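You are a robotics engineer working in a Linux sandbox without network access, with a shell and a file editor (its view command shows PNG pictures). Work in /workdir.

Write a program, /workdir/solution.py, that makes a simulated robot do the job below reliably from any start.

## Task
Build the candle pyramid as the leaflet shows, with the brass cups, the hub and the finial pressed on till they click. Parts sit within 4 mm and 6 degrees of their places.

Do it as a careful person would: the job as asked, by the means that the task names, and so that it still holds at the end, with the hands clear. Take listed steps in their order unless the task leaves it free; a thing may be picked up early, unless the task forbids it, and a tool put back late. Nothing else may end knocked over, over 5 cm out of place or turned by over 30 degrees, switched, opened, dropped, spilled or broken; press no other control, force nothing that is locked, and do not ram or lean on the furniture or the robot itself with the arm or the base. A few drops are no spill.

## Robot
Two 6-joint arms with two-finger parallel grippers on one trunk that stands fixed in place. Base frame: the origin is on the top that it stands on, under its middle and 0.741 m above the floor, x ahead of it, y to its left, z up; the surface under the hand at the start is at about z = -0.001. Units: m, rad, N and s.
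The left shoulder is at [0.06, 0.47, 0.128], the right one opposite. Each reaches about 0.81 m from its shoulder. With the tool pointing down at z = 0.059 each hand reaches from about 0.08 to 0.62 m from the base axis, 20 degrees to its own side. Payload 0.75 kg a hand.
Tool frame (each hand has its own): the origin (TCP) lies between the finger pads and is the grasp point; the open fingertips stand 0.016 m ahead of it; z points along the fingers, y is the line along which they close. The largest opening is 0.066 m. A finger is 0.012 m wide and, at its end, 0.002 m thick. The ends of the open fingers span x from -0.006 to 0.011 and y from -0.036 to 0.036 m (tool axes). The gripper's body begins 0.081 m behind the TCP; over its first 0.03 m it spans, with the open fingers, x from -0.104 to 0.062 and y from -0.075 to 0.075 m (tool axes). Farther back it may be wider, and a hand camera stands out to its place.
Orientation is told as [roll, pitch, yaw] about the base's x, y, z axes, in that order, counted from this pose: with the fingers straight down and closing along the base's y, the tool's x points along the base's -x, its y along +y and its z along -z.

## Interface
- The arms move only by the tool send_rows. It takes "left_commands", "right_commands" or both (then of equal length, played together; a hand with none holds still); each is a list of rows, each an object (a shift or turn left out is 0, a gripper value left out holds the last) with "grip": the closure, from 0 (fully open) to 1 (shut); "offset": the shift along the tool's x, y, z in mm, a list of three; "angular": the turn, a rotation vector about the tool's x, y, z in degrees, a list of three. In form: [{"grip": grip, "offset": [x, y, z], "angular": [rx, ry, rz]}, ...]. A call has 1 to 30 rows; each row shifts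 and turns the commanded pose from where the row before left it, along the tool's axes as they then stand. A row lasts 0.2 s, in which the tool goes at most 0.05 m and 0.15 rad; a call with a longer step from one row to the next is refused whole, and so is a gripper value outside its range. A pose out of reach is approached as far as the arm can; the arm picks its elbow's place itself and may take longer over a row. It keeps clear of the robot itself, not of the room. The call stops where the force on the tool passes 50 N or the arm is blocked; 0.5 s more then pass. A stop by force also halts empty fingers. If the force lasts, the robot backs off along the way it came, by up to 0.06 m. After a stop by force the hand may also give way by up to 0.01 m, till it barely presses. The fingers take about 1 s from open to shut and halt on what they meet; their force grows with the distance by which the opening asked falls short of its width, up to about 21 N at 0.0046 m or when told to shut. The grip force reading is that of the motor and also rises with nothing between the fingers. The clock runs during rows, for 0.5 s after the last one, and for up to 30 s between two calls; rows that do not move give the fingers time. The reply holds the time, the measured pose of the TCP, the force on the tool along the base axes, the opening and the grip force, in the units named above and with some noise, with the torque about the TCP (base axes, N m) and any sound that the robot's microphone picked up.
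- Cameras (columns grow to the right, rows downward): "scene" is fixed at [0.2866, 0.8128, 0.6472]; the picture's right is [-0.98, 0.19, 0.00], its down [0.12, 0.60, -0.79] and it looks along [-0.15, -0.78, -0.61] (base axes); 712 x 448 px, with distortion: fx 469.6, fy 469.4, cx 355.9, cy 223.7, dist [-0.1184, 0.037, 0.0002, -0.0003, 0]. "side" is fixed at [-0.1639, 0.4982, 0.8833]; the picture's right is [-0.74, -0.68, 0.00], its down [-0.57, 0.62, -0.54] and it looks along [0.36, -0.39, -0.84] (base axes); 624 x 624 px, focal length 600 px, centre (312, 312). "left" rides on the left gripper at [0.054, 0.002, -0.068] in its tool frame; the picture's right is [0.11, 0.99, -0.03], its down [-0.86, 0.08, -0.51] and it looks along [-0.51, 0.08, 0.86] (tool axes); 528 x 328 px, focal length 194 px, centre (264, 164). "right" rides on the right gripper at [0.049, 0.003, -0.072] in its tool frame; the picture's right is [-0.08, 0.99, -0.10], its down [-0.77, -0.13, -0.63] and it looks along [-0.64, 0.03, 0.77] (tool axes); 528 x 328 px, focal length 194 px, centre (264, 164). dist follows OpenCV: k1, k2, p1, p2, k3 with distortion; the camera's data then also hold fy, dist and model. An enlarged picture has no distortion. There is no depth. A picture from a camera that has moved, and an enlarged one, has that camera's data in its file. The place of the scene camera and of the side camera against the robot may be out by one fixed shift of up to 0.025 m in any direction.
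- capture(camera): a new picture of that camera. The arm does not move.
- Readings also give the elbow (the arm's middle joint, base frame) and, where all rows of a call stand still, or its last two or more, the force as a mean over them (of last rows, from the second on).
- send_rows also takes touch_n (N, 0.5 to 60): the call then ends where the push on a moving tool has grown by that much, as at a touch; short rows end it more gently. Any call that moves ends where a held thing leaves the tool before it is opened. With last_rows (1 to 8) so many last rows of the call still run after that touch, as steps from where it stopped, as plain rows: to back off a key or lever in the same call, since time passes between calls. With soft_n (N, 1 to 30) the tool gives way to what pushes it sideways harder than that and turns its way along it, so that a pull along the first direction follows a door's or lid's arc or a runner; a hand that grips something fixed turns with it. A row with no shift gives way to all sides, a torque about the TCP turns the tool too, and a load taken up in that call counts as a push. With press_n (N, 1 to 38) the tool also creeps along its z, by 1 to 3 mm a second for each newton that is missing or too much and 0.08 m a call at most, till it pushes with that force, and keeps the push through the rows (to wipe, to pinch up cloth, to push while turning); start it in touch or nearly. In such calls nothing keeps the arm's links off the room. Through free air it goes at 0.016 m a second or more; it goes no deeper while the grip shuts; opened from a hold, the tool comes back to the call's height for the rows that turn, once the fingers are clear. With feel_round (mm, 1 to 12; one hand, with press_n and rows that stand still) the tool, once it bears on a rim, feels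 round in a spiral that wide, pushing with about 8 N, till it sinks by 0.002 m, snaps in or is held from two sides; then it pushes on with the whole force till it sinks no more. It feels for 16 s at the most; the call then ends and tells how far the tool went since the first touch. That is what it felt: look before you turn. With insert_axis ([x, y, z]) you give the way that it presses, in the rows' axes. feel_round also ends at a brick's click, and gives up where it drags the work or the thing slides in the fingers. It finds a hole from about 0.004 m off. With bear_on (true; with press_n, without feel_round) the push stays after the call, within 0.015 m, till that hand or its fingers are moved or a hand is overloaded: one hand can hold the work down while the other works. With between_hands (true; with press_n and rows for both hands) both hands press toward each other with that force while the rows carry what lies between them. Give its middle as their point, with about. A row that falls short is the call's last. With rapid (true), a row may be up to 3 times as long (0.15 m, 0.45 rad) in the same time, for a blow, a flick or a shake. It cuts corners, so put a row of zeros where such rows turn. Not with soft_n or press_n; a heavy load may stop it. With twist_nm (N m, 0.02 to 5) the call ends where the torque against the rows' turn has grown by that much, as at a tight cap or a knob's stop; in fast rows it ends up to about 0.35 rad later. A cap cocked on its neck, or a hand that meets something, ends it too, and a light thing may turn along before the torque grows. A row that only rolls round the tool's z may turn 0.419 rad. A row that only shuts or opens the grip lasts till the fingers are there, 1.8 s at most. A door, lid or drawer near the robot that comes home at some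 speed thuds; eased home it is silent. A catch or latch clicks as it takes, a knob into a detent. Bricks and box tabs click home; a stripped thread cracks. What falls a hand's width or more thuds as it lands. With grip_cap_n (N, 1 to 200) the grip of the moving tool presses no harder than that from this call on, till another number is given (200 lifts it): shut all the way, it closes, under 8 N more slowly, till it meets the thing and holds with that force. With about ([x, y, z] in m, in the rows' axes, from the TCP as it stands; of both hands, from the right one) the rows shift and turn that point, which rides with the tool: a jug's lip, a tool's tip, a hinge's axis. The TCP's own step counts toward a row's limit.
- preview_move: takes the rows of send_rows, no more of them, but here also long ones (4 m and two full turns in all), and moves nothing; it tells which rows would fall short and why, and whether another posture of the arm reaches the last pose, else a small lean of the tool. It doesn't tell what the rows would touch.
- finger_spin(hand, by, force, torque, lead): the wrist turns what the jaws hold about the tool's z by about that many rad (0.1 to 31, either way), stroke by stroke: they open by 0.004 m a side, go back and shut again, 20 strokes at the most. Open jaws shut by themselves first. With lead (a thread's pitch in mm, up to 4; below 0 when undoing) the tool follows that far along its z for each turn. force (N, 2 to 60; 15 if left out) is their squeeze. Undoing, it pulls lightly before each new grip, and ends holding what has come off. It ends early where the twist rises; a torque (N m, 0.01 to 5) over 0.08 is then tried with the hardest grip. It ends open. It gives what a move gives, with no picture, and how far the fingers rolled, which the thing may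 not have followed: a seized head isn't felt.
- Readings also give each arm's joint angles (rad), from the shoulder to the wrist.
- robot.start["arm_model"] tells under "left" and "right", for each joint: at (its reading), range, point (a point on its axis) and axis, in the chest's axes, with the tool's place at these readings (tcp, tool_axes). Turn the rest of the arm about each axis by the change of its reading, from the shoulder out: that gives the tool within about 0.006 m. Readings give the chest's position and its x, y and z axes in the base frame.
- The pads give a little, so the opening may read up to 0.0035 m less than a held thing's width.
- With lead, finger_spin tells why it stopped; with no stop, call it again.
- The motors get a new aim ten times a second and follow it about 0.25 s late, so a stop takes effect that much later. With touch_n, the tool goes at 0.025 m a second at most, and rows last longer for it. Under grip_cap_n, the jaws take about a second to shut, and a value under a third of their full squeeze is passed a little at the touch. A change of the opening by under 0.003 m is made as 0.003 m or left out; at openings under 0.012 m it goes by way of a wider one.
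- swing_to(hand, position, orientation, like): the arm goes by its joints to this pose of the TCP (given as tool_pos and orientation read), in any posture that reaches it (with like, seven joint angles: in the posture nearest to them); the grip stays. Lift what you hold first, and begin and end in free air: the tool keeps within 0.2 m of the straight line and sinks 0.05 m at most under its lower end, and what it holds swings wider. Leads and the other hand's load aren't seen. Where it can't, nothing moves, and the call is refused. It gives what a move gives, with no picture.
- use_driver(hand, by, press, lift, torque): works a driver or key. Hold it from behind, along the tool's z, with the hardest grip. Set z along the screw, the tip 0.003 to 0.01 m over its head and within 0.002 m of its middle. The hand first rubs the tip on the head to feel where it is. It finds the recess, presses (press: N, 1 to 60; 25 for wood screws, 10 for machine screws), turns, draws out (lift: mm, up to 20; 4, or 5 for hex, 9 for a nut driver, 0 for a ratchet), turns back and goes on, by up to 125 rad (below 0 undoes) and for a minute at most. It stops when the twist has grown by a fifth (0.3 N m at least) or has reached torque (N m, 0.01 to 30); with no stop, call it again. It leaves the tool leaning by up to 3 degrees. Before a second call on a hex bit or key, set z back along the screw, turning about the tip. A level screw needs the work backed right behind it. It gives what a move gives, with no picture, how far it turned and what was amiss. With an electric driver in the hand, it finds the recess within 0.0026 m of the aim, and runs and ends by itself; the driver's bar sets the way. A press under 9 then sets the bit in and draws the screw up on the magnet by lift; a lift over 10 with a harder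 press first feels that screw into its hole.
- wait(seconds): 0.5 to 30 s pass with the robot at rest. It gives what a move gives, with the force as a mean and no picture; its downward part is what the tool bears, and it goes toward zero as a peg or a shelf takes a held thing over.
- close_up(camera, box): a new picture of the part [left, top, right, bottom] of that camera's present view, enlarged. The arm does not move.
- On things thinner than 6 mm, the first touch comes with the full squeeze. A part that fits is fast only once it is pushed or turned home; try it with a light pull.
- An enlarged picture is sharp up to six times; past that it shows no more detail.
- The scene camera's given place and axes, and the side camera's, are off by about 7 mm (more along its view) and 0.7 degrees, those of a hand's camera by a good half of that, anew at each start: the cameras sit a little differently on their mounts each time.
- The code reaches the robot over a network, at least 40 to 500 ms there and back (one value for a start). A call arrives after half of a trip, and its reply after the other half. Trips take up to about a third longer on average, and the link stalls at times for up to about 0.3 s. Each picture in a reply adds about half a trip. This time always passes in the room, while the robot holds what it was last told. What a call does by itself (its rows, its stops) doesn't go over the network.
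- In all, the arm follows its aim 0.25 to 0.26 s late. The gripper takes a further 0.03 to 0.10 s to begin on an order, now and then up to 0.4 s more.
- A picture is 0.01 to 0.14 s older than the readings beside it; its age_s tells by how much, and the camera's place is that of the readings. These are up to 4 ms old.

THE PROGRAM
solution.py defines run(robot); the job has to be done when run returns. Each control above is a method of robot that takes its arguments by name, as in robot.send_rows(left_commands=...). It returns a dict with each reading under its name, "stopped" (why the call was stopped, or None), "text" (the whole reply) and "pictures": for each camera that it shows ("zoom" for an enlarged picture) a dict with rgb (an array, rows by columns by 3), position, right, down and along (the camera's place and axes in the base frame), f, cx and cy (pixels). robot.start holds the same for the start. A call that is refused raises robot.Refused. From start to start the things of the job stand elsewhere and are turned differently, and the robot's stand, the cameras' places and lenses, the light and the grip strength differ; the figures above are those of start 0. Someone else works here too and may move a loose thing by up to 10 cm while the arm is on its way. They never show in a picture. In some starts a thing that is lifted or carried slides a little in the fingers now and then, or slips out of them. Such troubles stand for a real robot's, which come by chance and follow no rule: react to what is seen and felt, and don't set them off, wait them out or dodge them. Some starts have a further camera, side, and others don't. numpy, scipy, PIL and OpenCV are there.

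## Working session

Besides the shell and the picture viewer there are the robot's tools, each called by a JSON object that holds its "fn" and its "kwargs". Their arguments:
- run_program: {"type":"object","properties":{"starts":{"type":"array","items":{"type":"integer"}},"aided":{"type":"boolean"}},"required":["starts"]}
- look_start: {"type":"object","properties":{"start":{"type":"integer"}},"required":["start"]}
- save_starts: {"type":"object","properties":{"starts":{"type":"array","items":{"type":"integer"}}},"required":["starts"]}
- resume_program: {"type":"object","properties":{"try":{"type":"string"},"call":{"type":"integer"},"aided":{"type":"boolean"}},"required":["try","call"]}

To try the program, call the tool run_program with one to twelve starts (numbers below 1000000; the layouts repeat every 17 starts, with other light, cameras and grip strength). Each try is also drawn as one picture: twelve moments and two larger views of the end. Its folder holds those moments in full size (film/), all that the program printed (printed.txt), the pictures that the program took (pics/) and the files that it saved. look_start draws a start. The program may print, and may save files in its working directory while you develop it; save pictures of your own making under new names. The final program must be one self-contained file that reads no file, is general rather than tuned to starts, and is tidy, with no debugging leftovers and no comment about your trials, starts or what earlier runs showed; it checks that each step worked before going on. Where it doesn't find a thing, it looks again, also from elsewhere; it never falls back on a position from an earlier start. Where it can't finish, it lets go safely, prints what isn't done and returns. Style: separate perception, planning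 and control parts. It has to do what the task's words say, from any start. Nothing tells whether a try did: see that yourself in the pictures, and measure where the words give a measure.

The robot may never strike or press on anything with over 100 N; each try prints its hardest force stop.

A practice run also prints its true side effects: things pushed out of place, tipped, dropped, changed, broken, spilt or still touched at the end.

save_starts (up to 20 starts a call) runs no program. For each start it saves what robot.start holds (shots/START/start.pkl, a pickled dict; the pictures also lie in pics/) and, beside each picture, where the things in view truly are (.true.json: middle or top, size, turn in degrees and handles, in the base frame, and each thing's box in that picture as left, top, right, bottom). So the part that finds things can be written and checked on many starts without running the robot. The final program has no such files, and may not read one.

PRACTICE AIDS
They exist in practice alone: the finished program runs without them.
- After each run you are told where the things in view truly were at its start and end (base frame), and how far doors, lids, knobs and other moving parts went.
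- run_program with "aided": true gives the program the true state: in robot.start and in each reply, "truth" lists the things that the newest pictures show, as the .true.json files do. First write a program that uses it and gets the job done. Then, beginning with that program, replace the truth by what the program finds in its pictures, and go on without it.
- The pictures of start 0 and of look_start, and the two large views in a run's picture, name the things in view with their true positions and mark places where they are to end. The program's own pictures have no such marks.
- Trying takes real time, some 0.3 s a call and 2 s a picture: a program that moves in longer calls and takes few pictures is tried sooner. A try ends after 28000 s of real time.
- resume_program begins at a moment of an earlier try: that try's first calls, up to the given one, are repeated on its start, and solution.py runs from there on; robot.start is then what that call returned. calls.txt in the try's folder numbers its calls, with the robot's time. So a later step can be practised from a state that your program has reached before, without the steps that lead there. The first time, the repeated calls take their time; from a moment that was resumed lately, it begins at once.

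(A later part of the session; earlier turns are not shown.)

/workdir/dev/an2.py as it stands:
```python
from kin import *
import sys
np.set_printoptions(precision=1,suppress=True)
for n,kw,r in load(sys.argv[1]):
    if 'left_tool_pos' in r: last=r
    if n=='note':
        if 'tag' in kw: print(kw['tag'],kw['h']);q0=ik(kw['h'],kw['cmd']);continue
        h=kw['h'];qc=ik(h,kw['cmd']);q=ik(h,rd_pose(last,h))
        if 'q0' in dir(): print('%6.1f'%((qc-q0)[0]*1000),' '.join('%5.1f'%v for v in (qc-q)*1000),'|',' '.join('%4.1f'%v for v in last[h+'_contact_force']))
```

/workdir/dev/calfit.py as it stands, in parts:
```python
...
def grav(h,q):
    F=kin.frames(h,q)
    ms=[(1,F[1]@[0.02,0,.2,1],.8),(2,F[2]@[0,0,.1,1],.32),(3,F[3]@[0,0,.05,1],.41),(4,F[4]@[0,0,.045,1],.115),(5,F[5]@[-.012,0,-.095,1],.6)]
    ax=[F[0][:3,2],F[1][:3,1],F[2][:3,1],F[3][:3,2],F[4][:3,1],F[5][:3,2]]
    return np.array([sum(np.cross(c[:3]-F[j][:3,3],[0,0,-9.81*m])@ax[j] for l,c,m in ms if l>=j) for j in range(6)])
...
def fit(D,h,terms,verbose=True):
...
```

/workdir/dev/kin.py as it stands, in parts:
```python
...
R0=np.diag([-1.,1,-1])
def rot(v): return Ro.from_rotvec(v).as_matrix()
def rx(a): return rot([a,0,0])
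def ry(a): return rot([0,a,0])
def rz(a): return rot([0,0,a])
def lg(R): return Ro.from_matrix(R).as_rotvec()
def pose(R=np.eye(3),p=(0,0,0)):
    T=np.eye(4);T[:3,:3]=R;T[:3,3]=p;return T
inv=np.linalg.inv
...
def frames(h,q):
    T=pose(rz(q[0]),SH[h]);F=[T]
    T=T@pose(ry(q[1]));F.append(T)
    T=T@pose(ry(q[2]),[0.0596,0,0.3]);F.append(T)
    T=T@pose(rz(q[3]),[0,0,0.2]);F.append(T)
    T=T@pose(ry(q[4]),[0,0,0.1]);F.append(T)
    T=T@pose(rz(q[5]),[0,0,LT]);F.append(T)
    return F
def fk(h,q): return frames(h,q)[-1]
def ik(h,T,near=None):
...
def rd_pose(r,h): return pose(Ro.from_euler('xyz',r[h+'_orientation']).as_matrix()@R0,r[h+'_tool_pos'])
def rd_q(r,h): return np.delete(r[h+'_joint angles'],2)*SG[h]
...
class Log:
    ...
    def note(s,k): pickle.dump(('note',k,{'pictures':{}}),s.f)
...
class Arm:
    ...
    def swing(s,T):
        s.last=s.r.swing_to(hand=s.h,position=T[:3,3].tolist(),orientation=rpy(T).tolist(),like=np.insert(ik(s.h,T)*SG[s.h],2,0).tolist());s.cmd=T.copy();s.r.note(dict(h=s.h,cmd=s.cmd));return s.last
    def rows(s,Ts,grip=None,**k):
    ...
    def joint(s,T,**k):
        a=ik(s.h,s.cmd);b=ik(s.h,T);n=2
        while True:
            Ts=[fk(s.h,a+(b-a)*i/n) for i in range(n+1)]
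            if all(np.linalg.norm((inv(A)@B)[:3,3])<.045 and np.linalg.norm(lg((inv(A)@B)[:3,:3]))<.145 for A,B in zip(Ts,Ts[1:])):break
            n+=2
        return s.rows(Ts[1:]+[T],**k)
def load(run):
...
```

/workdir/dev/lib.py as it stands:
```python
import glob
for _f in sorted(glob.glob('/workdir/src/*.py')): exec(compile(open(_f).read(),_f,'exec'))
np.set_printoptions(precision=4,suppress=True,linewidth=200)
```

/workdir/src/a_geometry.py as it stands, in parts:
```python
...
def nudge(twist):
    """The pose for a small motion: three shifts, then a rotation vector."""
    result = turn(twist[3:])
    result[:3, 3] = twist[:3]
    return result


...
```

```bash
cd /workdir/dev; python3 an2.py ../runs/007_start3
```

```text
loop left
   4.0   3.7  -4.6  -9.7   2.7  -3.7   2.3 | -1.2  0.4  0.3
   8.0   6.1  -3.3 -13.1   0.4  -0.9  10.5 | -0.6  1.0  1.6
  12.0   6.9  -0.9 -17.4   2.2   4.5  11.8 | -0.7  0.3  1.2
  16.0   4.7  -3.3 -20.0   1.6   4.0   5.3 | -1.1  2.8 -1.4
  20.0   3.9  -2.7 -23.2   4.9   3.2  10.3 | -1.8  1.3  0.4
  16.0   0.5  -5.9 -20.7  -4.9   0.3   4.4 | -1.1  2.2  0.3
  14.0  -1.9  -7.8 -18.4  -4.2  -2.5  -1.4 | -1.0  2.8 -0.6
  12.0  -4.7 -10.2 -15.4   5.6  -5.4  -7.6 | -1.1  1.7 -0.2
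  10.0  -5.6 -11.8 -15.3   5.2  -1.6 -10.1 | -0.2  1.0 -0.2
   8.0  -3.8 -14.0 -11.9   0.6  -5.1  -9.6 | -0.2  0.4  0.0
   6.0  -2.8 -16.0  -9.7  -1.7  -9.6  -1.0 | -1.3  2.1 -0.9
   4.0  -1.5 -17.8  -7.9  -5.1  -7.6  -3.5 | -0.4  1.3 -0.7
   2.0  -4.7 -19.8  -6.4   2.6  -2.3 -10.5 |  1.9 -2.0  0.5
   0.0  -4.3 -21.4  -4.8  -2.6  -7.8  -1.6 | -0.3 -0.4  0.2
  -2.0  -3.4 -23.4  -3.7  -4.7  -3.6  -3.3 |  1.9 -3.5  1.5
  -4.0  -4.1 -25.5  -2.0   3.5  -6.4  -4.7 |  0.9 -2.9 -0.1
  -8.0  -6.7 -27.8  -4.5   5.4  -3.0 -11.5 |  2.8 -4.2 -0.4
 -12.0  -5.1 -30.8  -3.1   0.4  -4.9  -4.6 |  2.2 -2.8  0.3
 -16.0  -2.9 -27.1  -5.6  -3.1  -1.2  -6.8 |  2.4 -3.6  1.1
 -20.0  -2.3 -27.1  -8.0  -5.8   1.4  -3.3 |  2.0 -4.1 -0.4
 -16.0   2.4 -24.5  -9.8   0.9   2.8   6.7 |  2.5 -3.8  0.2
 -12.0   5.1 -19.7 -14.1   2.0  -4.4   4.0 | -0.5  1.2 -1.1
  -8.0   2.4 -16.2 -18.8   7.2   0.4   6.3 | -1.4  1.0 -0.8
  -4.0   3.3 -12.6 -17.9   5.6  -1.9  -0.9 | -1.2  2.3 -1.3
   0.0   3.6  -9.3 -16.3   1.7  -8.7   3.1 | -1.9  3.6 -1.3
   4.0   3.2  -5.0 -20.5   6.6   2.1   2.0 | -1.2  0.6  0.2
   8.0   5.4  -1.8 -24.2   2.6   4.0   9.1 | -1.9  2.3 -0.8
  12.0   3.2  -5.1 -19.0   8.3  -2.7   1.8 | -2.2  2.3 -0.8
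dither left
 -11.8   0.1 -15.1 -11.6  -3.5  -5.8  -0.2 | -0.2 -0.6 -0.5
  -5.4   0.8 -23.4  -4.7   1.4  -0.4  -0.2 |  1.7 -2.9  0.1
 -15.4  -1.1 -16.9 -10.0   3.7  -3.1  -4.5 |  0.7 -1.0  0.0
 -17.9   2.4 -18.5 -13.5   0.9   4.5   4.1 |  0.4 -2.0 -0.3
  -2.8   1.6 -17.6  -6.1  -1.4  -5.7   2.3 |  0.3 -1.8  0.5
dither left
  -8.9   0.6 -19.5 -12.4   2.8  -5.1   1.8 | -0.4  1.5 -0.8
 -18.4   1.8 -14.6 -10.5   2.7  -0.9  -0.3 |  0.5 -1.0  0.3
  -7.4   2.8 -15.2 -14.5   0.1  -5.7   6.2 | -0.1  1.4 -0.6
 -16.3  -1.3 -14.3 -13.2   4.1   0.7  -0.8 | -0.5 -0.6  0.0
 -15.4  -2.2 -16.6 -10.5   4.3  -2.7  -5.5 | -0.5  1.9 -0.9
  -9.2   2.5 -28.9 -16.2  -5.6  -5.9   9.7 |  0.0  0.1 -2.0
1071.3   3.3 -11.3  -5.4   0.0   4.6   0.3 |  3.2 -0.1  1.4
2182.2  -3.3  -5.6 -33.5  -0.1   6.5   1.5 | -1.7 -5.2 -2.4
2182.2  -3.1 -30.6  -6.1  -0.2  -2.4   2.8 |  2.2  5.5  1.2
loop right
   4.0   0.5 -25.7 -11.6  -2.8  -2.6   6.6 | -0.7 -1.0 -0.7
   8.0   5.2 -21.8 -16.0  -4.6   0.9   6.2 | -0.4 -0.5 -0.4
  12.0   8.0 -17.9 -15.0   1.5  -1.8   8.1 | -2.0 -4.2 -1.0
  16.0   8.0 -13.3 -19.5  -0.4   3.0   5.8 | -1.6 -2.5 -1.3
  20.0   3.6 -10.2 -21.7   5.6   2.2   0.0 | -1.0 -3.6 -1.4
  16.0  -0.6 -13.4 -18.4  -1.8   1.1  -2.7 | -0.1 -1.7 -0.9
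  14.0  -2.4 -16.6 -14.0  -5.6  -3.6  -2.9 | -1.1 -2.8 -1.2
  12.0  -4.4 -19.3 -10.5  -6.9  -4.2  -6.0 | -0.6  0.1 -1.0
  10.0  -6.6 -20.3 -10.2  -1.0  -6.3  -8.0 | -0.9 -1.6 -1.0
   8.0  -7.2 -22.4  -8.2  -3.2  -8.8  -7.9 | -1.1 -1.7 -2.2
   6.0  -5.1 -24.4  -6.2  -5.2  -1.4  -4.8 | -0.3  1.9  1.0
   4.0  -5.4 -26.0  -4.3  -5.9  -1.9  -6.4 |  1.9  2.4 -0.4
   2.0  -6.1 -28.9  -2.4  -1.2  -3.2  -2.8 |  1.4  2.4 -1.3
  -0.0  -6.0 -30.3  -1.5  -4.3  -5.4  -5.6 |  1.4  2.4 -0.1
  -2.0  -3.4 -33.9   3.3  -5.8  -9.6  -1.2 |  2.0  2.3 -0.5
  -4.0  -5.3 -31.0 -10.7  -4.4   4.5  -4.2 |  2.0  6.1  0.6
  -8.0  -6.7 -36.4  -3.5  -1.6  -2.4  -6.0 |  2.3  4.9  0.0
 -12.0  -5.2 -37.0  -1.5  -7.7  -4.4  -4.5 |  2.5  4.1  0.2
 -16.0  -9.4 -37.2  -0.2   0.8  -5.4  -8.2 |  1.1  5.1  1.3
 -20.0  -6.3 -34.2  -3.6  -5.0  -2.7  -6.3 |  2.9  4.9  1.6
 -16.0  -2.7 -30.1  -8.3  -0.7   1.6   0.8 |  0.9  3.4  0.3
 -12.0   1.9 -26.4 -11.8   1.5  -4.9   2.9 |  0.7  1.2 -1.7
  -8.0   5.8 -21.4 -18.6   2.0   4.2   6.3 |  1.6  2.3  1.2
  -4.0   5.7 -17.6 -21.3   0.2  -0.3   6.1 |  0.8 -0.3 -0.5
  -0.0   7.1 -14.2 -19.3  -0.7  -2.0   7.5 | -1.4 -3.6 -1.8
   4.0   7.1  -9.1 -22.6  -2.6   1.1   7.1 | -1.8 -3.6 -2.0
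   8.0   6.6  -5.1 -25.3   0.3   4.6   8.6 | -1.9 -2.6 -1.4
  12.0   6.4 -14.3  -8.1  -0.4 -10.2   7.6 | -2.7 -5.1 -2.3
dither right
 -16.5  -1.8 -31.3  -1.5  -4.8  -3.7   1.3 |  2.2  4.6  0.8
 -17.7  -1.0 -17.6 -14.3  -0.6  -6.9  -0.5 | -1.5 -3.9 -1.4
  -4.1  -0.3 -20.3 -16.1  -1.5   5.4  -2.4 |  2.0  3.6  0.9
  -5.5   1.6 -15.6 -12.8   0.5  -3.1   2.5 |  0.9 -1.7 -1.0
  -5.4   0.6 -25.2  -9.2  -1.8  -3.3  -0.6 |  0.0  1.4 -0.7
dither right
  -2.8  -1.3 -23.3 -11.1  -3.4   1.2   3.7 |  0.9  2.6 -0.2
 -14.5   1.9 -16.8 -14.5   0.4  -0.8  -1.8 | -0.6 -1.2 -0.8
   0.7   2.3 -19.1  -5.2  -2.4  -3.0   5.1 |  1.8  3.3  1.8
   3.3   0.1 -24.8  -9.6  -4.5  -6.3   3.7 |  0.8  0.6 -0.8
  -2.7   0.3 -21.0  -8.8  -1.6  -5.9   1.4 |  0.8  1.5  0.4
  -6.6  -3.3  -9.1 -18.6  -5.3  -1.0   1.5 | -2.8 -5.2 -2.2
 -25.1  -6.5 -14.1  -3.8   0.2  -2.3  -4.4 |  0.7  3.1  1.7
 -25.1  -1.4   2.3  -4.0  -1.8  -5.9  -0.7 | -0.3  1.0  1.6
loop right
   4.0   1.1   1.7  -8.0  -1.1  -0.9   5.8 | -0.3  0.3  0.3
   8.0   6.4   0.5 -12.2  -3.3   1.3  11.3 |  0.0 -1.8  0.3
  12.0  10.6  -3.3 -15.7  -4.6  -5.3  15.6 | -1.3 -1.8 -1.3
  16.0   8.1   0.8 -19.3   0.7  -1.3   7.3 | -0.9 -2.2 -0.9
  20.0   6.1  -3.8 -14.0   3.8  -4.6   6.4 | -0.9 -3.3 -0.5
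  16.0   2.4  -7.2  -9.4  -2.0  -5.3   0.6 |  0.2  0.6 -0.4
  14.0   1.0 -10.0  -6.6  -5.7  -7.9   2.5 | -1.6  1.2 -0.5
  12.0  -0.8 -12.2  -4.4  -8.5 -10.1   2.6 | -0.4  0.3  0.4
  10.0  -3.8 -14.8  -2.1  -0.8  -6.9  -1.5 |  2.0  2.2 -0.5
   8.0  -3.4 -15.7  -1.7  -5.1  -5.8  -0.7 |  0.6  3.5  0.7
   6.0  -1.4 -15.6  -2.3  -6.0  -2.0  -0.5 |  0.7  2.4 -0.5
   4.0  -3.3 -17.9   0.4  -3.1  -8.5  -2.6 |  0.5  1.8 -0.8
   2.0  -4.4 -18.6  -0.7  -4.6  -2.4  -4.3 |  1.3  3.3  1.0
  -0.0  -4.5 -16.6  -2.1   0.8  -2.3  -2.7 |  1.1  2.1  0.4
  -2.0  -4.5 -16.2  -1.3  -4.1  -4.2  -3.0 |  0.8  2.8  0.2
  -4.0  -3.4 -15.8  -1.9  -6.6  -4.6  -2.1 |  0.4  3.0  0.2
  -8.0  -5.9 -15.7  -2.8  -3.8  -3.6  -1.1 |  0.8  3.4  0.7
 -12.0  -9.0 -14.9  -3.7  -0.6  -3.9  -3.9 |  1.2  2.9  0.7
 -16.0  -2.1 -16.0  -2.5  -7.2  -2.5   3.3 |  0.8  3.3  0.5
 -20.0  -5.9 -19.0   1.8  -4.5  -5.5  -5.0 |  1.1  2.7  0.1
 -16.0  -0.7 -12.8  -4.0   0.4  -0.2   8.6 |  0.4  2.3 -0.5
 -12.0   4.3  -9.7  -7.3   2.4  -3.9   9.3 |  0.2 -0.1  0.3
  -8.0   7.1  -5.8 -10.7  -3.6  -5.4  12.8 |  0.1 -1.8 -0.7
  -4.0   4.1  -1.3 -15.7   2.2  -1.1   3.9 | -0.3 -2.5 -0.6
  -0.0   7.0  -0.3 -15.4   4.0  -6.2   9.5 | -0.4 -3.0 -0.3
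   4.0   8.7  -1.0 -16.9  -4.8  -4.7   8.0 | -0.5 -2.4 -0.8
   8.0   5.8   0.6 -17.8   2.0  -2.9   6.9 | -1.1 -2.6  0.2
  12.0   8.0  -0.7 -17.0  -3.8  -3.8  11.6 | -1.9 -2.4 -0.3
dither right
 -10.3   2.5  -7.6  -8.6  -4.8  -4.0   9.1 | -0.6 -0.5 -1.0
 -19.8   1.2  -9.6 -10.8  -4.0  -3.9   7.6 |  0.6  0.0 -0.6
  -2.6  -2.3  -6.4  -8.6  -3.8  -1.8   3.4 |  0.4  1.8 -0.1
  -8.2   1.6 -12.2  -8.8  -4.2  -5.4   9.1 | -0.3 -0.1 -1.0
 -11.9  -0.1  -8.9  -6.7  -1.3  -7.1   0.5 |  1.3  1.8 -0.6
dither right
   9.2  -0.9  -9.6  -6.2  -1.7  -1.9  -1.2 |  0.2  0.7  0.6
  -6.4   1.3 -10.2 -11.5  -1.8  -3.4   4.4 |  0.2 -0.2 -0.6
   2.4   2.6  -7.5 -10.4  -4.1  -3.6   2.1 |  0.3 -0.3 -1.0
  -6.1   4.6  -9.7  -6.8  -6.6  -3.9  10.0 |  0.2  0.9 -0.1
  -2.5   0.4 -11.0 -10.4  -4.9  -4.8   0.5 |  0.5  0.5 -0.4
  -0.1   1.4 -12.6 -24.2  -3.9   3.2   1.4 |  0.1  0.2 -1.5
```

```bash
cd /workdir/dev; cat > fric.py <<'E'
from kin import *
from calfit import grav
np.set_printoptions(precision=1,suppress=True)
for run in('005_start2','006_start0','006_start3'):
    D={'left':[],'right':[]};prev={}
    for n,kw,r in load('../runs/'+run):
        if 'left_tool_pos' in r: last=r
        if n=='note':
            h=kw['h'];qc=ik(h,kw['cmd']);q=ik(h,rd_pose(last,h))
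            if h in prev: D[h].append(np.r_[(qc-q)*1000,qc-prev[h],grav(h,q)])
            prev[h]=qc
    for h in D:
        X=np.array(D[h])
        if len(X)<10: continue
        o=[]
        for j in range(6):
            m=(abs(X[:,6+j])>.04)&(abs(X[:,j])<60);e=X[m,j];s=np.sign(X[m,6+j]);g=X[m,12+j]
            A=np.c_[np.ones(len(e)),s,g,s*abs(g)] if j in(1,2) else np.c_[np.ones(len(e)),s,g] if j in(3,4) else np.c_[np.ones(len(e)),s]
            c=np.linalg.lstsq(A,e,rcond=None)[0];o.append(f'{c} ±{np.std(e-A@c):.1f}')
        print(run,h,*o)
print(X[:,12:].min(0),X[:,12:].max(0))
E
python3 fric.py
cat > exp3.py <<'E'
def run(robot):
    robot=Log(robot)
    A={h:Arm(robot,h) for h in('left','right')}
    rng=np.random.default_rng(1)
    for h,sg in(('right',-1),('left',1)):
        A[h].swing(pose(R0,[0.3,sg*0.47,0.28]))
    for h,T in(('left',pose(rz(-.9)@ry(-.1)@R0,[.3,.05,.14])),('right',pose(rz(.9)@ry(-.5)@R0@rz(2.5),[.33,.03,.22]))):
        a=A[h];a.joint(pose(T[:3,:3],[T[0,3],T[1,3],.26]));a.joint(T);q0=ik(h,T)
        up=ik(h,pose(p=[0,0,.015])@T)-q0;print(up)
        for name,n,extra in(('1row',1,0),('3rows',3,0),('8rows',8,0),('1row+',1,1),('3rows+',3,1),('8rows+',8,1),('20rows+',20,1)):
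          E=[];P=[]
          for i in range(10):
            q=ik(h,pose(p=rng.uniform(-.0015,.0015,3))@T);d=up+extra*np.sign(up)*np.array([.018,.03,.025,.015,.015,.02])
            r=a.rows([fk(h,q+d)]*3+[fk(h,q+d*(1-j/n)) for j in range(1,n+1)])
            E.append((q-ik(h,rd_pose(r,h)))*1000);P.append((rd_pose(r,h)-fk(h,q))[:3,3]@rz(q[0])*1000)
          print(h,name,np.mean(E,0).round(1),np.std(E,0).round(1),np.mean(P,0).round(1),np.std(P,0).round(2))
        a.joint(pose(T[:3,:3],[T[0,3],T[1,3],.26]))
        if h=='left': a.joint(pose(R0,[0.3,0.47,0.28]))
E
cat kin.py exp3.py > ../solution.py
```

```text
005_start2 left [0.1 4.6] ±3.0 [-2.3  4.3 -3.   1. ] ±4.4 [ 25.5 -50.   -9.4  16.8] ±5.9 [ -1.4   1.5 -18.5] ±2.8 [-2.2  1.5 -3.2] ±4.0 [0.5 5.2] ±4.5
006_start0 left [2.  4.7] ±2.6 [-1.   3.5 -3.   1.3] ±3.2 [ 1.3 -4.5 -3.   3.9] ±4.9 [  0.6   1.7 -14.7] ±2.4 [-0.1  1.9 -8.4] ±3.9 [2.5 5.5] ±3.6
006_start0 right [0.1 3.6] ±2.5 [ 6.7 13.2 -4.4 -0. ] ±4.4 [ 31.8  49.4  -9.7 -12. ] ±8.6 [ -1.9   1.9 -19.2] ±2.7 [ -1.5   1.4 -11. ] ±4.3 [0.8 5.6] ±3.8
006_start3 left [0.6 4. ] ±3.2 [ 3.1  7.1 -3.8  0.7] ±3.5 [ 55.3 -13.3 -19.    6.1] ±6.4 [  0.9   3.1 -10.9] ±2.5 [1.5 2.4 9.3] ±4.6 [2.  7.1] ±3.6
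006_start3 right [0.8 5.8] ±2.2 [ 5.4 11.5 -3.5 -0.1] ±3.2 [-0.  20.4 -3.6 -3.3] ±5.7 [ -0.2   2.3 -17.2] ±2.4 [ 1.8  2.4 -5. ] ±4.3 [0.6 5. ] ±2.6
[ 0.   1.9  3.1 -0.4 -0.3 -0. ] [0.  7.6 3.7 0.3 0.3 0. ]
```

{"fn": "run_program", "kwargs": {"starts": [3]}}

```text
start 3: the program ran to its end; ended at 409 s after 149 calls; force stops 0; side effects: none; picture: runs/008_start3/film.png
truly, at the start (base frame, m): pyramid base middle [0.268, 0.0, 0.025], turned -93.0 degrees; turntable middle [0.372, 0.278, 0.081], turned -170.0 degrees; turned pillar middle [0.418, 0.339, 0.067], turned -45.0 degrees; turned pillar middle [0.413, 0.172, 0.067], turned 48.0 degrees; cross beam middle [0.041, -0.132, 0.0], turned -174.0 degrees; slim red candle middle [0.307, 0.342, 0.035], turned 63.0 degrees; slim red candle middle [0.306, 0.287, 0.035], turned 171.0 degrees; slim red candle middle [0.304, 0.231, 0.035], turned 23.0 degrees; slim red candle middle [0.302, 0.175, 0.035], turned 122.0 degrees; wooden vane middle [0.271, -0.22, 0.03], turned 80.0 degrees; wooden vane middle [0.249, -0.337, 0.03], turned -100.0 degrees; wooden vane middle [0.321, -0.229, 0.03], turned 80.0 degrees; wooden vane middle [0.299, -0.346, 0.03], turned -100.0 degrees; wooden vane middle [0.371, -0.238, 0.03], turned 80.0 degrees; wooden vane middle [0.35, -0.355, 0.03], turned -100.0 degrees; brass candle cup middle [0.248, 0.344, 0.016], turned 152.0 degrees
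truly, at the end (base frame, m): pyramid base middle [0.268, 0.0, 0.025], turned -93.0 degrees; turntable middle [0.372, 0.278, 0.081], turned -170.0 degrees; turned pillar middle [0.418, 0.339, 0.067], turned -45.0 degrees; turned pillar middle [0.413, 0.172, 0.067], turned 48.0 degrees; cross beam middle [0.041, -0.132, 0.0], turned -174.0 degrees; slim red candle middle [0.307, 0.342, 0.035], turned 63.0 degrees; slim red candle middle [0.306, 0.287, 0.035], turned 171.0 degrees; slim red candle middle [0.304, 0.231, 0.035], turned 23.0 degrees; slim red candle middle [0.302, 0.175, 0.035], turned 122.0 degrees; wooden vane middle [0.271, -0.22, 0.03], turned 80.0 degrees; wooden vane middle [0.249, -0.337, 0.03], turned -100.0 degrees; wooden vane middle [0.321, -0.229, 0.03], turned 80.0 degrees; wooden vane middle [0.299, -0.346, 0.03], turned -100.0 degrees; wooden vane middle [0.371, -0.238, 0.03], turned 80.0 degrees; wooden vane middle [0.35, -0.355, 0.03], turned -100.0 degrees; brass candle cup middle [0.248, 0.344, 0.016], turned 152.0 degrees
[ 0.     -0.007  -0.0396 -0.0002  0.0465  0.0008]
left 1row [  1.1 -21.3   3.6   0.7  -9.   -0.8] [1.9 3.3 3.1 0.5 2.  1.9] [-0.7 -0.7 -9.3] [0.44 0.91 1.86]
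left 3rows [  0.8 -20.5   3.1   0.8  -7.3   0.9] [2.  3.1 3.1 0.5 2.1 2.4] [-0.5 -0.5 -9.1] [0.52 0.9  1.84]
left 8rows [  0.8 -20.   -4.2   0.6   0.4   1.6] [2.  3.5 2.8 0.7 2.5 2.4] [ -0.8  -0.5 -11. ] [0.36 0.95 1.94]
left 1row+ [ -2.2  -5.2 -15.9   3.1  12.   -9.9] [3.2 3.7 6.  1.8 5.4 3.6] [-1.5  0.4 -7.3] [0.77 1.48 1.39]
left 3rows+ [ -1.7  -5.8 -13.9   3.3   8.5  -8.4] [1.7 1.9 3.  1.6 2.6 2.8] [-1.7  0.2 -7. ] [0.33 0.77 0.53]
left 8rows+ [  0.5  -8.3 -10.5   0.3   5.4  -3.9] [2.  2.2 3.5 1.8 3.4 4.5] [-1.5 -0.3 -7.2] [0.4  0.68 0.46]
left 20rows+ [  0.5  -7.5  -2.3  -4.2 -10.7  -3.3] [2.7 2.8 5.2 2.1 8.7 3.1] [-2.6  0.6 -4.5] [0.6  1.51 2.27]
[ 0.      0.0051 -0.0583  0.0025  0.0529 -0.0063]
right 1row [ -1.3 -29.6   1.8  -4.7  -8.6   3.4] [1.9 4.6 4.3 1.2 2.  1.6] [  1.3   1.5 -17. ] [0.73 0.99 1.98]
right 3rows [ -2.  -27.5  -2.7  -4.9  -6.6   4.1] [1.6 4.2 3.3 0.8 2.3 1.1] [  0.7   2.  -17.4] [0.35 0.9  2.41]
right 8rows [ -1.5 -24.3   5.3  -5.5 -10.3   4.8] [1.4 4.3 2.8 0.7 1.4 1.3] [  1.1   1.7 -12.8] [0.47 0.84 2.25]
right 1row+ [ -0.  -36.8   9.1  -6.6 -15.5   7.6] [2.  3.2 5.1 2.2 2.5 2.6] [  1.8   1.1 -18.9] [0.76 1.   0.37]
right 3rows+ [ -0.3 -34.8   4.1  -4.  -10.6   4.7] [1.7 2.8 4.7 2.3 4.2 2.1] [  1.7   0.8 -19.2] [0.44 1.06 0.34]
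right 8rows+ [ -0.7 -35.4   2.5  -7.8  -8.3   7.3] [1.4 2.9 5.2 3.6 5.  4.2] [  1.8   1.7 -20. ] [0.42 1.09 0.42]
right 20rows+ [  2.5 -50.3  23.1 -11.7 -11.7  19.2] [ 2.5  8.4 14.4  4.   6.6  6.9] [  5.8   0.6 -21. ] [1.99 1.31 0.47]
```

```bash
cd /workdir/dev; cat > an3.py <<'E'
from kin import *
np.set_printoptions(precision=1,suppress=True)
for run in('007_start3','008_start3'):
  L=load('../runs/'+run)
  for qo,qa in((1e-6,1e-6),(.1,1e-6),(1e-6,.1),(.1,.1),(.5,1e-6),(1,1e-6),(1e-6,.0573),(.1,.0573),(1e-6,.01),(1e-6,.5)):
    cmd={};E=[]
    for n,kw,r in L:
        if n=='swing_to': cmd[kw['hand']]=pose(Ro.from_euler('xyz',kw['orientation']).as_matrix()@R0,kw['position'])
        if n=='send_rows':
            h='left' if 'left_commands' in kw else 'right'
            for row in kw[h+'_commands']:
                cmd[h]=cmd[h]@pose(rot(np.radians(np.round(np.array(row['angular'])/qa)*qa)),np.round(np.array(row['offset'])/qo)*qo/1000)
            a=ik(h,cmd[h])
            if a is not None: E.append((a-ik(h,rd_pose(r,h)))*1000)
    E=np.array(E);print(run,qo,qa,E.std(0),np.diff(E,axis=0).std(0))
    if run[2]=='8' and qo==qa==1e-6: print(E[-24:])
L=load('../runs/007_start3')
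k=0
for n,kw,r in L:
    if n=='send_rows' and k<22:
        k+=1;print((ik('left',rd_pose(r,'left'))*1000).round(1),rd_q(r,'left')*1000,np.array(r['left_torque'])*100)
E
python3 an3.py
```

```text
007_start3 1e-06 1e-06 [4.4 9.4 6.8 3.6 3.6 5.7] [2.8 5.3 6.  4.2 4.6 4.9]
007_start3 0.1 1e-06 [4.5 9.2 6.7 3.7 3.6 5.9] [2.8 5.3 6.  4.2 4.6 4.9]
007_start3 1e-06 0.1 [ 6.  10.5  7.5  6.4  5.  10.9] [3.3 6.  5.8 4.5 4.7 5.4]
007_start3 0.1 0.1 [ 5.8 10.3  7.5  6.4  5.4 10.4] [3.3 6.  5.8 4.5 4.7 5.3]
007_start3 0.5 1e-06 [ 4.7 14.1  9.6  3.9  4.3  6.1] [3.  5.4 6.3 4.2 5.  4.9]
007_start3 1 1e-06 [16.7 12.1 13.5  4.9 12.9 17.2] [3.5 7.1 6.4 4.2 4.6 5.4]
007_start3 1e-06 0.0573 [4.9 9.  7.5 6.1 5.6 7.2] [2.8 5.2 6.  4.2 4.7 5.2]
007_start3 0.1 0.0573 [4.9 8.9 7.4 6.2 5.3 7.4] [2.8 5.2 6.  4.2 4.7 5.1]
007_start3 1e-06 0.01 [4.4 9.3 6.7 3.3 3.5 5.5] [2.8 5.2 6.  4.2 4.6 4.9]
007_start3 1e-06 0.5 [13.2  9.8 16.7 39.9 22.  31.2] [ 7.   6.3  9.8 12.   8.3 10.1]
008_start3 1e-06 1e-06 [ 2.6 13.6 11.7  4.8  9.3  7.8] [3.1 5.9 7.5 3.3 4.8 4.4]
[[ -2.6 -34.2   3.2  -6.7 -10.2   3.6]
 [  1.6 -31.1  -2.8  -6.1  -4.8   6.5]
 [ -1.2 -34.9   3.1  -7.2  -6.7   9.1]
 [ -3.5 -34.7   2.1  -4.5  -6.5   3.2]
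 [ -0.1 -36.2   5.5 -12.9 -11.8  10.1]
 [  0.4 -36.1   5.5  -5.6 -12.5   2.8]
 [ -0.9 -29.3  -6.5 -11.4  -1.3   9.9]
 [  1.  -39.6  10.8  -7.9 -15.    4.5]
 [ -1.2 -38.8   9.   -4.9 -16.6   5.9]
 [ -0.6 -35.    0.4  -4.2  -6.8   2.4]
 [ -1.8 -37.5   3.4 -12.6  -5.7  14.1]
 [  1.4 -33.7  -2.   -3.1  -4.    5.5]
 [ -1.2 -32.6  -3.4 -10.9  -3.   14. ]
 [ -0.4 -38.7   3.6  -5.5  -3.1   7.1]
 [ -1.7 -42.1   9.4  -9.4  -9.7  15.2]
 [  0.2 -37.2  -0.8 -10.3   1.6  14.2]
 [  4.2 -46.8  20.3 -12.7 -14.1  12.1]
 [  0.1 -52.8  27.4 -13.9 -13.8  22. ]
 [  4.5 -52.5  26.4  -7.9 -15.   20.1]
 [  3.3 -52.8  25.2 -15.7  -8.8  22.8]
 [  5.8 -57.7  37.8 -17.4 -16.3  26.4]
 [  4.1 -60.2  37.5  -7.3 -15.7  20.1]
 [  5.1 -62.4  44.5 -17.2 -22.2  31.8]
 [  4.8 -44.6  35.1 -12.9 -21.2  18.7]]
008_start3 0.1 1e-06 [ 3.2 11.4  5.6  4.4  5.   6.7] [3.9 5.7 6.3 3.2 4.6 4.9]
008_start3 1e-06 0.1 [20.  21.1 24.7 51.5 21.3 30.7] [ 9.2 17.3 23.2  9.5  6.7  9.6]
008_start3 0.1 0.1 [18.  21.5 25.3 50.6 20.1 32. ] [ 8.2 18.8 25.5  9.4  7.1 10.3]
008_start3 0.5 1e-06 [19.2 63.  62.9  5.6 29.5 18.6] [11.6 14.9 24.5  3.5 12.  12.5]
008_start3 1 1e-06 [ 45.7  93.7 139.3  11.2  81.4  50.9] [37.2 33.6 58.4  3.9 26.8 38.1]
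008_start3 1e-06 0.0573 [ 8.8 31.1 46.  15.  47.1 22.2] [ 9.2 12.9 15.6  5.9 10.3 10.6]
008_start3 0.1 0.0573 [ 7.6 27.1 38.3 15.  43.7 20. ] [ 7.8 11.9 15.2  6.  10.7  9.2]
008_start3 1e-06 0.01 [ 2.7 14.7 12.7  4.3  9.5  7.3] [2.9 6.5 7.7 3.  4.8 4.6]
008_start3 1e-06 0.5 [ 37.2  75.1 128.4  79.7 129.4 110.5] [16.2 68.3 39.  22.6 27.6 37.4]
[-1078.    171.3  1323.3    67.7  1283.1  -179.9] [-1079.   173.  1321.    70.  1285.  -182.] [ 6.  5. -1.]
[-1081.    206.5  1660.5    90.3   895.7  -220.8] [-1080.   208.  1660.    87.   897.  -218.] [3. 3. 1.]
[-1080.2   213.9  1660.6    93.4   896.9  -217.8] [-1080.   215.  1660.    94.   899.  -218.] [-6. -1.  1.]
[-1078.6   216.6  1660.    101.7   898.1  -217.9] [-1079.   216.  1660.   101.   899.  -218.] [-3.  6.  5.]
[-1075.4   218.2  1660.3   106.    896.7  -211.2] [-1075.   220.  1660.   105.   899.  -209.] [-3.  3.  3.]
[-1069.3   224.6  1658.9   112.6   901.3  -196.7] [-1070.   225.  1660.   112.   901.  -195.] [-6.  3.  2.]
[-1064.4   228.   1658.1   115.2   906.1  -193.7] [-1065.   229.  1658.   115.   906.  -192.] [0. 7. 4.]
[-1065.    227.2  1659.6   119.1   904.9  -195.8] [-1065.   229.  1658.   117.   908.  -192.] [2. 1. 3.]
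[-1064.6   227.1  1659.3   115.3   905.7  -194. ] [-1065.   227.  1658.   115.   906.  -192.] [-3. -7. -7.]
[-1063.8   227.5  1658.3   102.5   906.6  -191.8] [-1065.   229.  1658.   101.   908.  -192.] [ 6. -3.  4.]
[-1064.9   227.1  1660.2   100.    900.8  -193.4] [-1065.   227.  1658.   101.   902.  -194.] [ 5.  3. -3.]
[-1068.8   227.3  1658.8   101.5   902.3  -197.8] [-1068.   227.  1658.   101.   902.  -195.] [ 0.  2. -5.]
[-1071.8   227.3  1658.6   100.9   904.8  -210.4] [-1072.   227.  1660.   101.   904.  -208.] [ 2.  3. -7.]
[-1075.    227.1  1658.8   101.2   900.8  -211.9] [-1075.   227.  1660.   101.   901.  -211.] [ 1. -1. -1.]
[-1073.9   227.1  1659.3    90.5   893.5  -209. ] [-1075.   227.  1660.    93.   894.  -211.] [ 6. -4. -2.]
[-1076.2   226.7  1659.7    92.8   897.   -221.8] [-1077.   227.  1660.    93.   897.  -222.] [-1.  1. -3.]
[-1079.1   226.7  1660.6    91.8   890.8  -224.1] [-1080.   227.  1660.    93.   892.  -225.] [ 0.  1. -5.]
[-1080.5   226.8  1660.9    80.6   891.7  -226.7] [-1080.   227.  1660.    80.   894.  -225.] [1. 1. 3.]
[-1081.8   225.1  1667.4    72.8   884.2  -227.9] [-1082.   225.  1667.    73.   885.  -229.] [ 5. -1.  1.]
[-1087.4   224.1  1670.     71.7   882.2  -242.9] [-1087.   225.  1669.    72.   885.  -243.] [ 5.  0. -1.]
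[-1093.6   216.4  1676.5    69.2   874.4  -248.6] [-1094.   216.  1677.    68.   874.  -248.] [ 7.  0. -7.]
[-1098.2   212.4  1682.9    65.9   867.9  -260.1] [-1100.   213.  1681.    66.   871.  -260.] [ 5. -2. -6.]
```

```bash
cd /workdir/dev; cat > an4.py <<'E'
from kin import *
from calfit import grav
np.set_printoptions(precision=1,suppress=True)
for run in('007_start3','008_start3'):
  L=load('../runs/'+run)
  for qo,qa in((.1,1e-6),(.1,.01),(.1,.005729578),(.1,.001),(.1,.02),(.1,.05)):
    cmd={};E=[];TT=[];G=[]
    for n,kw,r in L:
        if n=='swing_to': cmd[kw['hand']]=pose(Ro.from_euler('xyz',kw['orientation']).as_matrix()@R0,kw['position'])
        if n=='send_rows':
            h='left' if 'left_commands' in kw else 'right'
            for row in kw[h+'_commands']:
                cmd[h]=cmd[h]@pose(rot(np.radians(np.round(np.array(row['angular'])/qa)*qa)),np.round(np.array(row['offset'])/qo)*qo/1000)
            a=ik(h,cmd[h]);q=ik(h,rd_pose(r,h));E.append((a-q)*1000)
            F=frames(h,q);ax=[F[0][:3,2],F[1][:3,1],F[2][:3,1],F[3][:3,2],F[4][:3,1],F[5][:3,2]]
            TT.append([ax[j]@(np.cross(F[5][:3,3]-F[j][:3,3],r[h+'_contact_force'])+r[h+'_torque']) for j in range(6)]);G.append(grav(h,q))
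    E=np.array(E);TT=np.array(TT);G=np.array(G);o=[]
    for j in range(6):
        A=np.c_[TT[:,j],np.ones(len(E)),G[:,j]];c=np.linalg.lstsq(A,E[:,j],rcond=1e-6)[0];o.append('k=%.0f c=%.1f g=%.1f ±%.2f'%(-1000/c[0],c[1],c[2],np.std(E[:,j]-A@c)))
    print(run,qa,*o,sep=' | ')
E
python3 an4.py
```

```text
007_start3 | 1e-06 | k=226 c=0.4 g=0.0 ±4.37 | k=-370 c=2.0 g=-3.4 ±7.93 | k=183 c=5.7 g=-4.5 ±4.50 | k=97 c=-0.3 g=-24.0 ±3.07 | k=2240 c=-2.3 g=-0.5 ±3.57 | k=12 c=1.7 g=-65.9 ±4.78
007_start3 | 0.01 | k=212 c=-0.4 g=0.0 ±4.27 | k=-366 c=2.0 g=-3.4 ±7.89 | k=185 c=-0.4 g=-3.0 ±4.53 | k=99 c=0.4 g=-12.3 ±2.97 | k=1881 c=0.2 g=-7.8 ±3.54 | k=12 c=-0.4 g=10.1 ±4.26
007_start3 | 0.005729578 | k=232 c=0.7 g=0.0 ±4.42 | k=-364 c=2.2 g=-3.4 ±7.94 | k=183 c=5.8 g=-4.6 ±4.50 | k=96 c=-0.8 g=-27.5 ±3.10 | k=2346 c=-2.3 g=-0.1 ±3.58 | k=12 c=2.5 g=-86.9 ±5.01
007_start3 | 0.001 | k=226 c=0.4 g=0.0 ±4.38 | k=-371 c=2.0 g=-3.4 ±7.94 | k=183 c=5.3 g=-4.4 ±4.50 | k=97 c=-0.3 g=-24.6 ±3.08 | k=2280 c=-2.2 g=-0.8 ±3.57 | k=12 c=1.7 g=-66.5 ±4.81
007_start3 | 0.02 | k=244 c=1.5 g=0.0 ±4.71 | k=-412 c=1.3 g=-3.3 ±8.11 | k=182 c=2.8 g=-3.6 ±4.69 | k=97 c=-1.9 g=-31.7 ±3.35 | k=2875 c=-2.7 g=2.1 ±3.64 | k=13 c=4.2 g=-160.1 ±6.00
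007_start3 | 0.05 | k=237 c=1.2 g=0.0 ±4.36 | k=-577 c=-1.3 g=-2.9 ±8.41 | k=185 c=41.2 g=-14.0 ±5.01 | k=104 c=-0.9 g=-69.0 ±3.74 | k=1555 c=-13.8 g=33.9 ±4.30 | k=13 c=-1.9 g=257.4 ±6.05
008_start3 | 1e-06 | k=373 c=0.1 g=0.0 ±3.08 | k=94 c=44.0 g=-10.3 ±9.45 | k=261 c=68.1 g=-19.8 ±5.32 | k=-1043 c=-0.8 g=-51.9 ±3.29 | k=-1657 c=-7.8 g=6.7 ±5.04 | k=13 c=-0.2 g=233.7 ±4.84
008_start3 | 0.01 | k=468 c=-0.5 g=0.0 ±2.19 | k=94 c=49.8 g=-11.0 ±10.33 | k=182 c=12.8 g=-5.1 ±5.11 | k=-5048 c=0.7 g=-57.3 ±2.09 | k=-408 c=-0.7 g=-19.1 ±4.39 | k=17 c=-2.0 g=297.6 ±3.63
008_start3 | 0.005729578 | k=384 c=0.1 g=0.0 ±2.88 | k=104 c=56.3 g=-11.9 ±9.55 | k=189 c=64.6 g=-19.6 ±4.99 | k=-2590 c=-1.0 g=-52.7 ±3.71 | k=-517 c=-6.0 g=7.7 ±4.51 | k=14 c=-0.4 g=269.5 ±5.03
008_start3 | 0.001 | k=378 c=0.1 g=0.0 ±3.06 | k=94 c=43.8 g=-10.2 ±9.45 | k=259 c=69.5 g=-20.2 ±5.31 | k=-1068 c=-0.8 g=-52.6 ±3.26 | k=-1593 c=-7.8 g=7.0 ±5.03 | k=13 c=-0.2 g=235.7 ±4.82
008_start3 | 0.02 | k=280 c=0.7 g=0.0 ±5.39 | k=75 c=31.8 g=-8.9 ±10.09 | k=-478 c=66.4 g=-16.9 ±11.94 | k=-230 c=-1.9 g=-48.3 ±5.21 | k=212 c=-16.4 g=14.3 ±13.54 | k=8 c=2.5 g=-11.9 ±7.30
008_start3 | 0.05 | k=144 c=-1.7 g=0.0 ±10.11 | k=53 c=15.2 g=-7.6 ±15.19 | k=-96 c=-90.1 g=32.5 ±25.16 | k=-29 c=1.5 g=20.4 ±15.96 | k=91 c=-12.1 g=-102.6 ±29.58 | k=6 c=4.1 g=-336.8 ±10.18
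```

```bash
cd /workdir
cat > dev/carm.py <<'E'
def sag(q):
    a=q[1];b=q[1]+q[2];t=np.sin(b)*np.cos(q[4])+np.cos(b)*np.cos(q[3])*np.sin(q[4])
    e=3.4*np.sin(b)+.67*t;s=e+5.8*np.sin(a)+1.0*np.cos(a)
    return -.0033*np.array([0,s,e,0,0,0])
LEAD=np.array([4.5,11,8,2,2,5])*1e-3
class CArm(Arm):
    def __init__(s,robot,h,off,M): Arm.__init__(s,robot,h);s.off=np.array(off);s.M=np.array(M)
    def rows(s,Ts,grip=None,**k):
        rows=[]
        for T in Ts:
            D=inv(s.cmd)@T;o=np.round(D[:3,3]*1000,1);a=np.round(np.degrees(lg(D[:3,:3])),2);s.cmd=s.cmd@pose(rot(np.radians(a)),o/1000)
            rows.append({'offset':o.tolist(),'angular':a.tolist()})
            if grip is not None: rows[-1]['grip']=grip
        for i in range(0,len(rows),30):
            s.last=s.r.send_rows(**{s.h+'_commands':rows[i:i+30]},**k)
            if s.last['stopped']: print('STOP',s.last['stopped'])
        s.r.note(dict(h=s.h,cmd=s.cmd))
        return s.last
    def q(s): return ik(s.h,rd_pose(s.last,s.h))+s.off
    def T(s): return fk(s.h,s.q())
    def qs(s,Q,**k):
        prev=s.q();C=[ik(s.h,s.cmd)]
        for q in Q:
            C.append(q-s.off+sag(q)+LEAD*np.clip((q-prev)/.001,-1,1));prev=q
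        Ts=[]
        for a,b in zip(C,C[1:]):
            D=inv(fk(s.h,a))@fk(s.h,b);n=int(max(np.linalg.norm(D[:3,3])/.04,np.linalg.norm(lg(D[:3,:3]))/.13))+1
            Ts+=[fk(s.h,a+(b-a)*i/n) for i in range(1,n+1)]
        return s.rows(Ts,**k)
    def go(s,T,**k):
        a=s.q();b=ik(s.h,T);n=int(abs(b-a).max()/.07)+1
        return s.qs([a+(b-a)*i/n for i in range(1,n+1)],**k)
    def lin(s,T,step=.01,**k):
        A=s.T();d=T[:3,3]-A[:3,3];w=lg(A[:3,:3].T@T[:3,:3]);n=int(max(np.linalg.norm(d)/step,np.linalg.norm(w)/.1))+1
        return s.qs([ik(s.h,pose(A[:3,:3]@rot(w*i/n),A[:3,3]+d*i/n)) for i in range(1,n+1)],**k)
    def settle(s,T,tol=.0007):
        E=[]
        for i in range(10):
            e=s.T()[:3,3]-T[:3,3];E.append((e*1000).round(1).tolist())
            if np.linalg.norm(e[:2])<tol and abs(e[2])<2*tol: break
            s.qs([ik(s.h,T)])
        print('settle',E)
    def grip(s,g,**k):
        r=s.rows([s.cmd]*2,grip=g,**k);print('gap',r[s.h+'_finger_gap'],r[s.h+'_gripper_force']);return r
    def zoom(s,P,z):
        p=s.r.start['pictures'][s.h];Q=inv(s.T()@s.M)@np.r_[P,1];u=Q[:2]/Q[2]*p['f']+[264,164];hw=np.array([264,164])/z
        u=np.clip(u,hw,[528,328]-hw);return s.r.close_up(camera=s.h,box=[int(v) for v in np.r_[u-hw,u+hw]])
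    def look(s,eye,P):
        best=None
        for roll in np.arange(0,6.28,.1):
            z=(P-eye)/np.linalg.norm(P-eye);x=np.cross(z,[.01,0,1]);x/=np.linalg.norm(x)
            T=pose(np.array([x,np.cross(z,x),z]).T@rz(roll)@rx(-.33),eye)@inv(s.M);q=ik(s.h,T)
            if q is None or abs(q[5])>2.9 or not .3<q[4]<2.1 or abs(q[3])>2.5 or q[2]<.45: continue
            c=T[2,2]*-1+.2*abs(q[3])+.05*abs(q[5])+(2*T[2,2] if eye[2]>.17 else 0)
            if min((T@[x,y,z,1])[2] for x,y,z in((0,.035,.016),(0,-.035,.016),(-.11,0,-.11),(0,.075,-.08),(0,-.075,-.08)))<.17: continue
            if best is None or c<best[0]: best=c,T
        return best and best[1]
E
cat > dev/exp4.py <<'E'
def run(robot):
    robot=Log(robot)
    A={h:CArm(robot,h,*CAL[h]) for h in('left','right')};L,Rr=A['left'],A['right']
    for h,sg in(('right',-1),('left',1)):
        A[h].swing(pose(R0,[0.3,sg*0.4,0.28]))
    def show(a,b,name,G,below,z,g0=.3,lift=.3):
        sg=1 if a.h=='left' else -1
        robot.note(dict(tag=name+' pre',h=a.h))
        a.go(pose(G[:3,:3],[G[0,3],G[1,3],.26]),grip=0);a.lin(pose(p=[0,0,.05])@G);robot.capture(camera=a.h);a.zoom(G[:3,3]-[0,0,below],2.5)
        a.grip(g0);a.settle(pose(p=[0,0,.04])@G);a.lin(G,.005);a.settle(G,.001);a.zoom(G[:3,3]-[0,0,below],2.5)
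        a.grip(1);a.lin(pose(p=[0,0,.05])@G,.005)
        robot.note(dict(tag=name+' held',h=a.h));a.zoom(a.T()[:3,3]-[0,0,below],2.5)
        a.lin(pose(G[:3,:3],[G[0,3],G[1,3],lift]),.03)
        c=np.array([.27,sg*.13,.26]);S=pose(rz(-sg*np.pi/2)@R0,c+[0,0,below]);a.go(S)
        b.go(b.look(c+[0,-sg*.2,0.0],c))
        robot.note(dict(tag=name+' show',h=a.h))
        for Rm in(np.eye(3),rz(sg*np.pi/2),rx(-sg*.8)@rz(sg*1.2)):
            a.go(pose(p=c)@pose(Rm)@pose(p=-c)@S);b.zoom(c,z)
        b.go(pose(R0,[0.3,-sg*0.3,0.3]))
        a.go(pose(G[:3,:3],[G[0,3],G[1,3],lift]));a.lin(pose(p=[0,0,.02])@G);a.settle(pose(p=[0,0,.018])@G);r=a.lin(G,.003);print(name,'back',(a.T()-G)[:3,3]*1000,r[a.h+'_contact_force'])
        a.grip(g0);a.lin(pose(G[:3,:3],[G[0,3],G[1,3],.26]))
    show(L,Rr,'cup',pose(R0,[.237,.413,.039]),.018,5)
    show(L,Rr,'candle',pose(R0,[.306,.248,.062]),.02,4)
    show(L,Rr,'pillar',pose(rz(-.6)@R0,[.417,.254,.122]),.05,2.2)
    show(L,Rr,'turntable',pose(rz(-.6)@R0,[.380,.367,.145]),.06,2.0,.6,.32)
    show(Rr,L,'beam',pose(rz(np.radians(85))@R0,[.207,-.161,.018]),.013,3)
    show(Rr,L,'hub',pose(R0,[HUB[0],HUB[1],.037]),.01,5,0)
    show(Rr,L,'vane',pose(rz(np.radians(91))@R0,[.3945,-.160,.05]),.012,3.5,.5)
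    show(Rr,L,'finial',pose(rz(FIN[2])@R0,[FIN[0],FIN[1],.0175]),.012,6,.3)
E
cd dev; cat > mkcal.py <<'E'
from calfit import *
import json
CAL={}
for h in('left','right'):
    D=[d for d in pickle.load(open('fit_006_start0.pkl','rb')) if d['h']==h and d['q']>.5]
    p,M=fit(D,h,['off','cam','base','scale']);CAL[h]=(p['off'].tolist(),(M@nudge(p['cam'])).tolist())
s=pickle.load(open('../shots/0/start.pkl','rb'));p=s['pictures']['right'];C=kin.fk('right',kin.ik('right',kin.rd_pose(s,'right'))+CAL['right'][0])@np.array(CAL['right'][1])
def bp(u,v,z):
    d=C[:3,:3]@[(u-263.5)/p['f'],(v-163.5)/p['f'],1];return C[:3,3]+d*(z-C[2,3])/d[2]
im=p['rgb'].astype(int);m=(im[...,0]-im[...,2]>50);v,u=np.nonzero(m[35:90,170:225]);hub=bp((u.min()+u.max())/2+170,(v.min()+v.max())/2+35,.033)
m=(im[...,0]-im[...,1]>50);v,u=np.nonzero(m[:60,60:130]);P=np.array([bp(a+60,b,.006) for a,b in zip(u,v)]);c=P.mean(0);d=np.linalg.svd(P-c)[2][0]
fin=[c[0],c[1],np.arctan(d[1]/d[0])];print(hub,fin)
open('cal0.py','w').write(f'CAL={CAL}\nHUB={hub.tolist()}\nFIN={[float(x) for x in fin]}\n')
E
python3 mkcal.py; cat kin.py carm.py cal0.py exp4.py > ../solution.py
python3 - <<'E'
exec(open('../solution.py').read())
class R: start=pickle.load(open('../shots/0/start.pkl','rb'))
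for h,sg in(('right',1),('left',-1)):
    b=CArm(R,h,*CAL[h]);c=np.array([.27,sg*.13,.26]);T=b.look(c+[0,-sg*.2,0],c);print(T,ik(h,T))
E
```

```text
left ['off', 'cam', 'base', 'scale'] cost 61 base pos err mm [0.2997 0.2651 0.6352] deg [0.5188 0.4731 0.2678]
     off [-0.0049  0.0062  0.0067  0.0567  0.0343  0.024 ]
     cam [-0.001  -0.0014  0.0049 -0.0068  0.0005  0.0005]
     base [0.0068 0.0002 0.0001 0.     0.     0.0139]
     scale [-0.0005]
right ['off', 'cam', 'base', 'scale'] cost 11 base pos err mm [0.2116 0.2152 0.4519] deg [0.2635 0.2084 0.1069]
     off [ 0.0018  0.0036  0.0017 -0.0041 -0.0058  0.0385]
     cam [-0.0009  0.0031 -0.0023  0.0055 -0.0023 -0.0004]
     base [-0.0001  0.0002 -0.      0.     -0.      0.0011]
     scale [-0.0008]
[ 0.3251 -0.212   0.033 ] [np.float64(0.26704832929937133), np.float64(-0.3345171782057229), np.float64(0.19706228697999192)]
[[-0.2615 -0.9647 -0.0315  0.2821]
 [-0.3473  0.0636  0.9356  0.0175]
 [-0.9005  0.2556 -0.3517  0.2767]
 [ 0.      0.      0.      1.    ]] [ 0.9211  0.0922  1.729   1.305   0.6592 -1.2415]
[[-0.0351  0.9973 -0.0649  0.2661]
 [ 0.2071 -0.0563 -0.9767 -0.0019]
 [-0.9777 -0.0478 -0.2045  0.2993]
 [ 0.      0.      0.      1.    ]] [-0.9013  0.0208  1.8426 -1.5912  0.7171  1.7322]
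```

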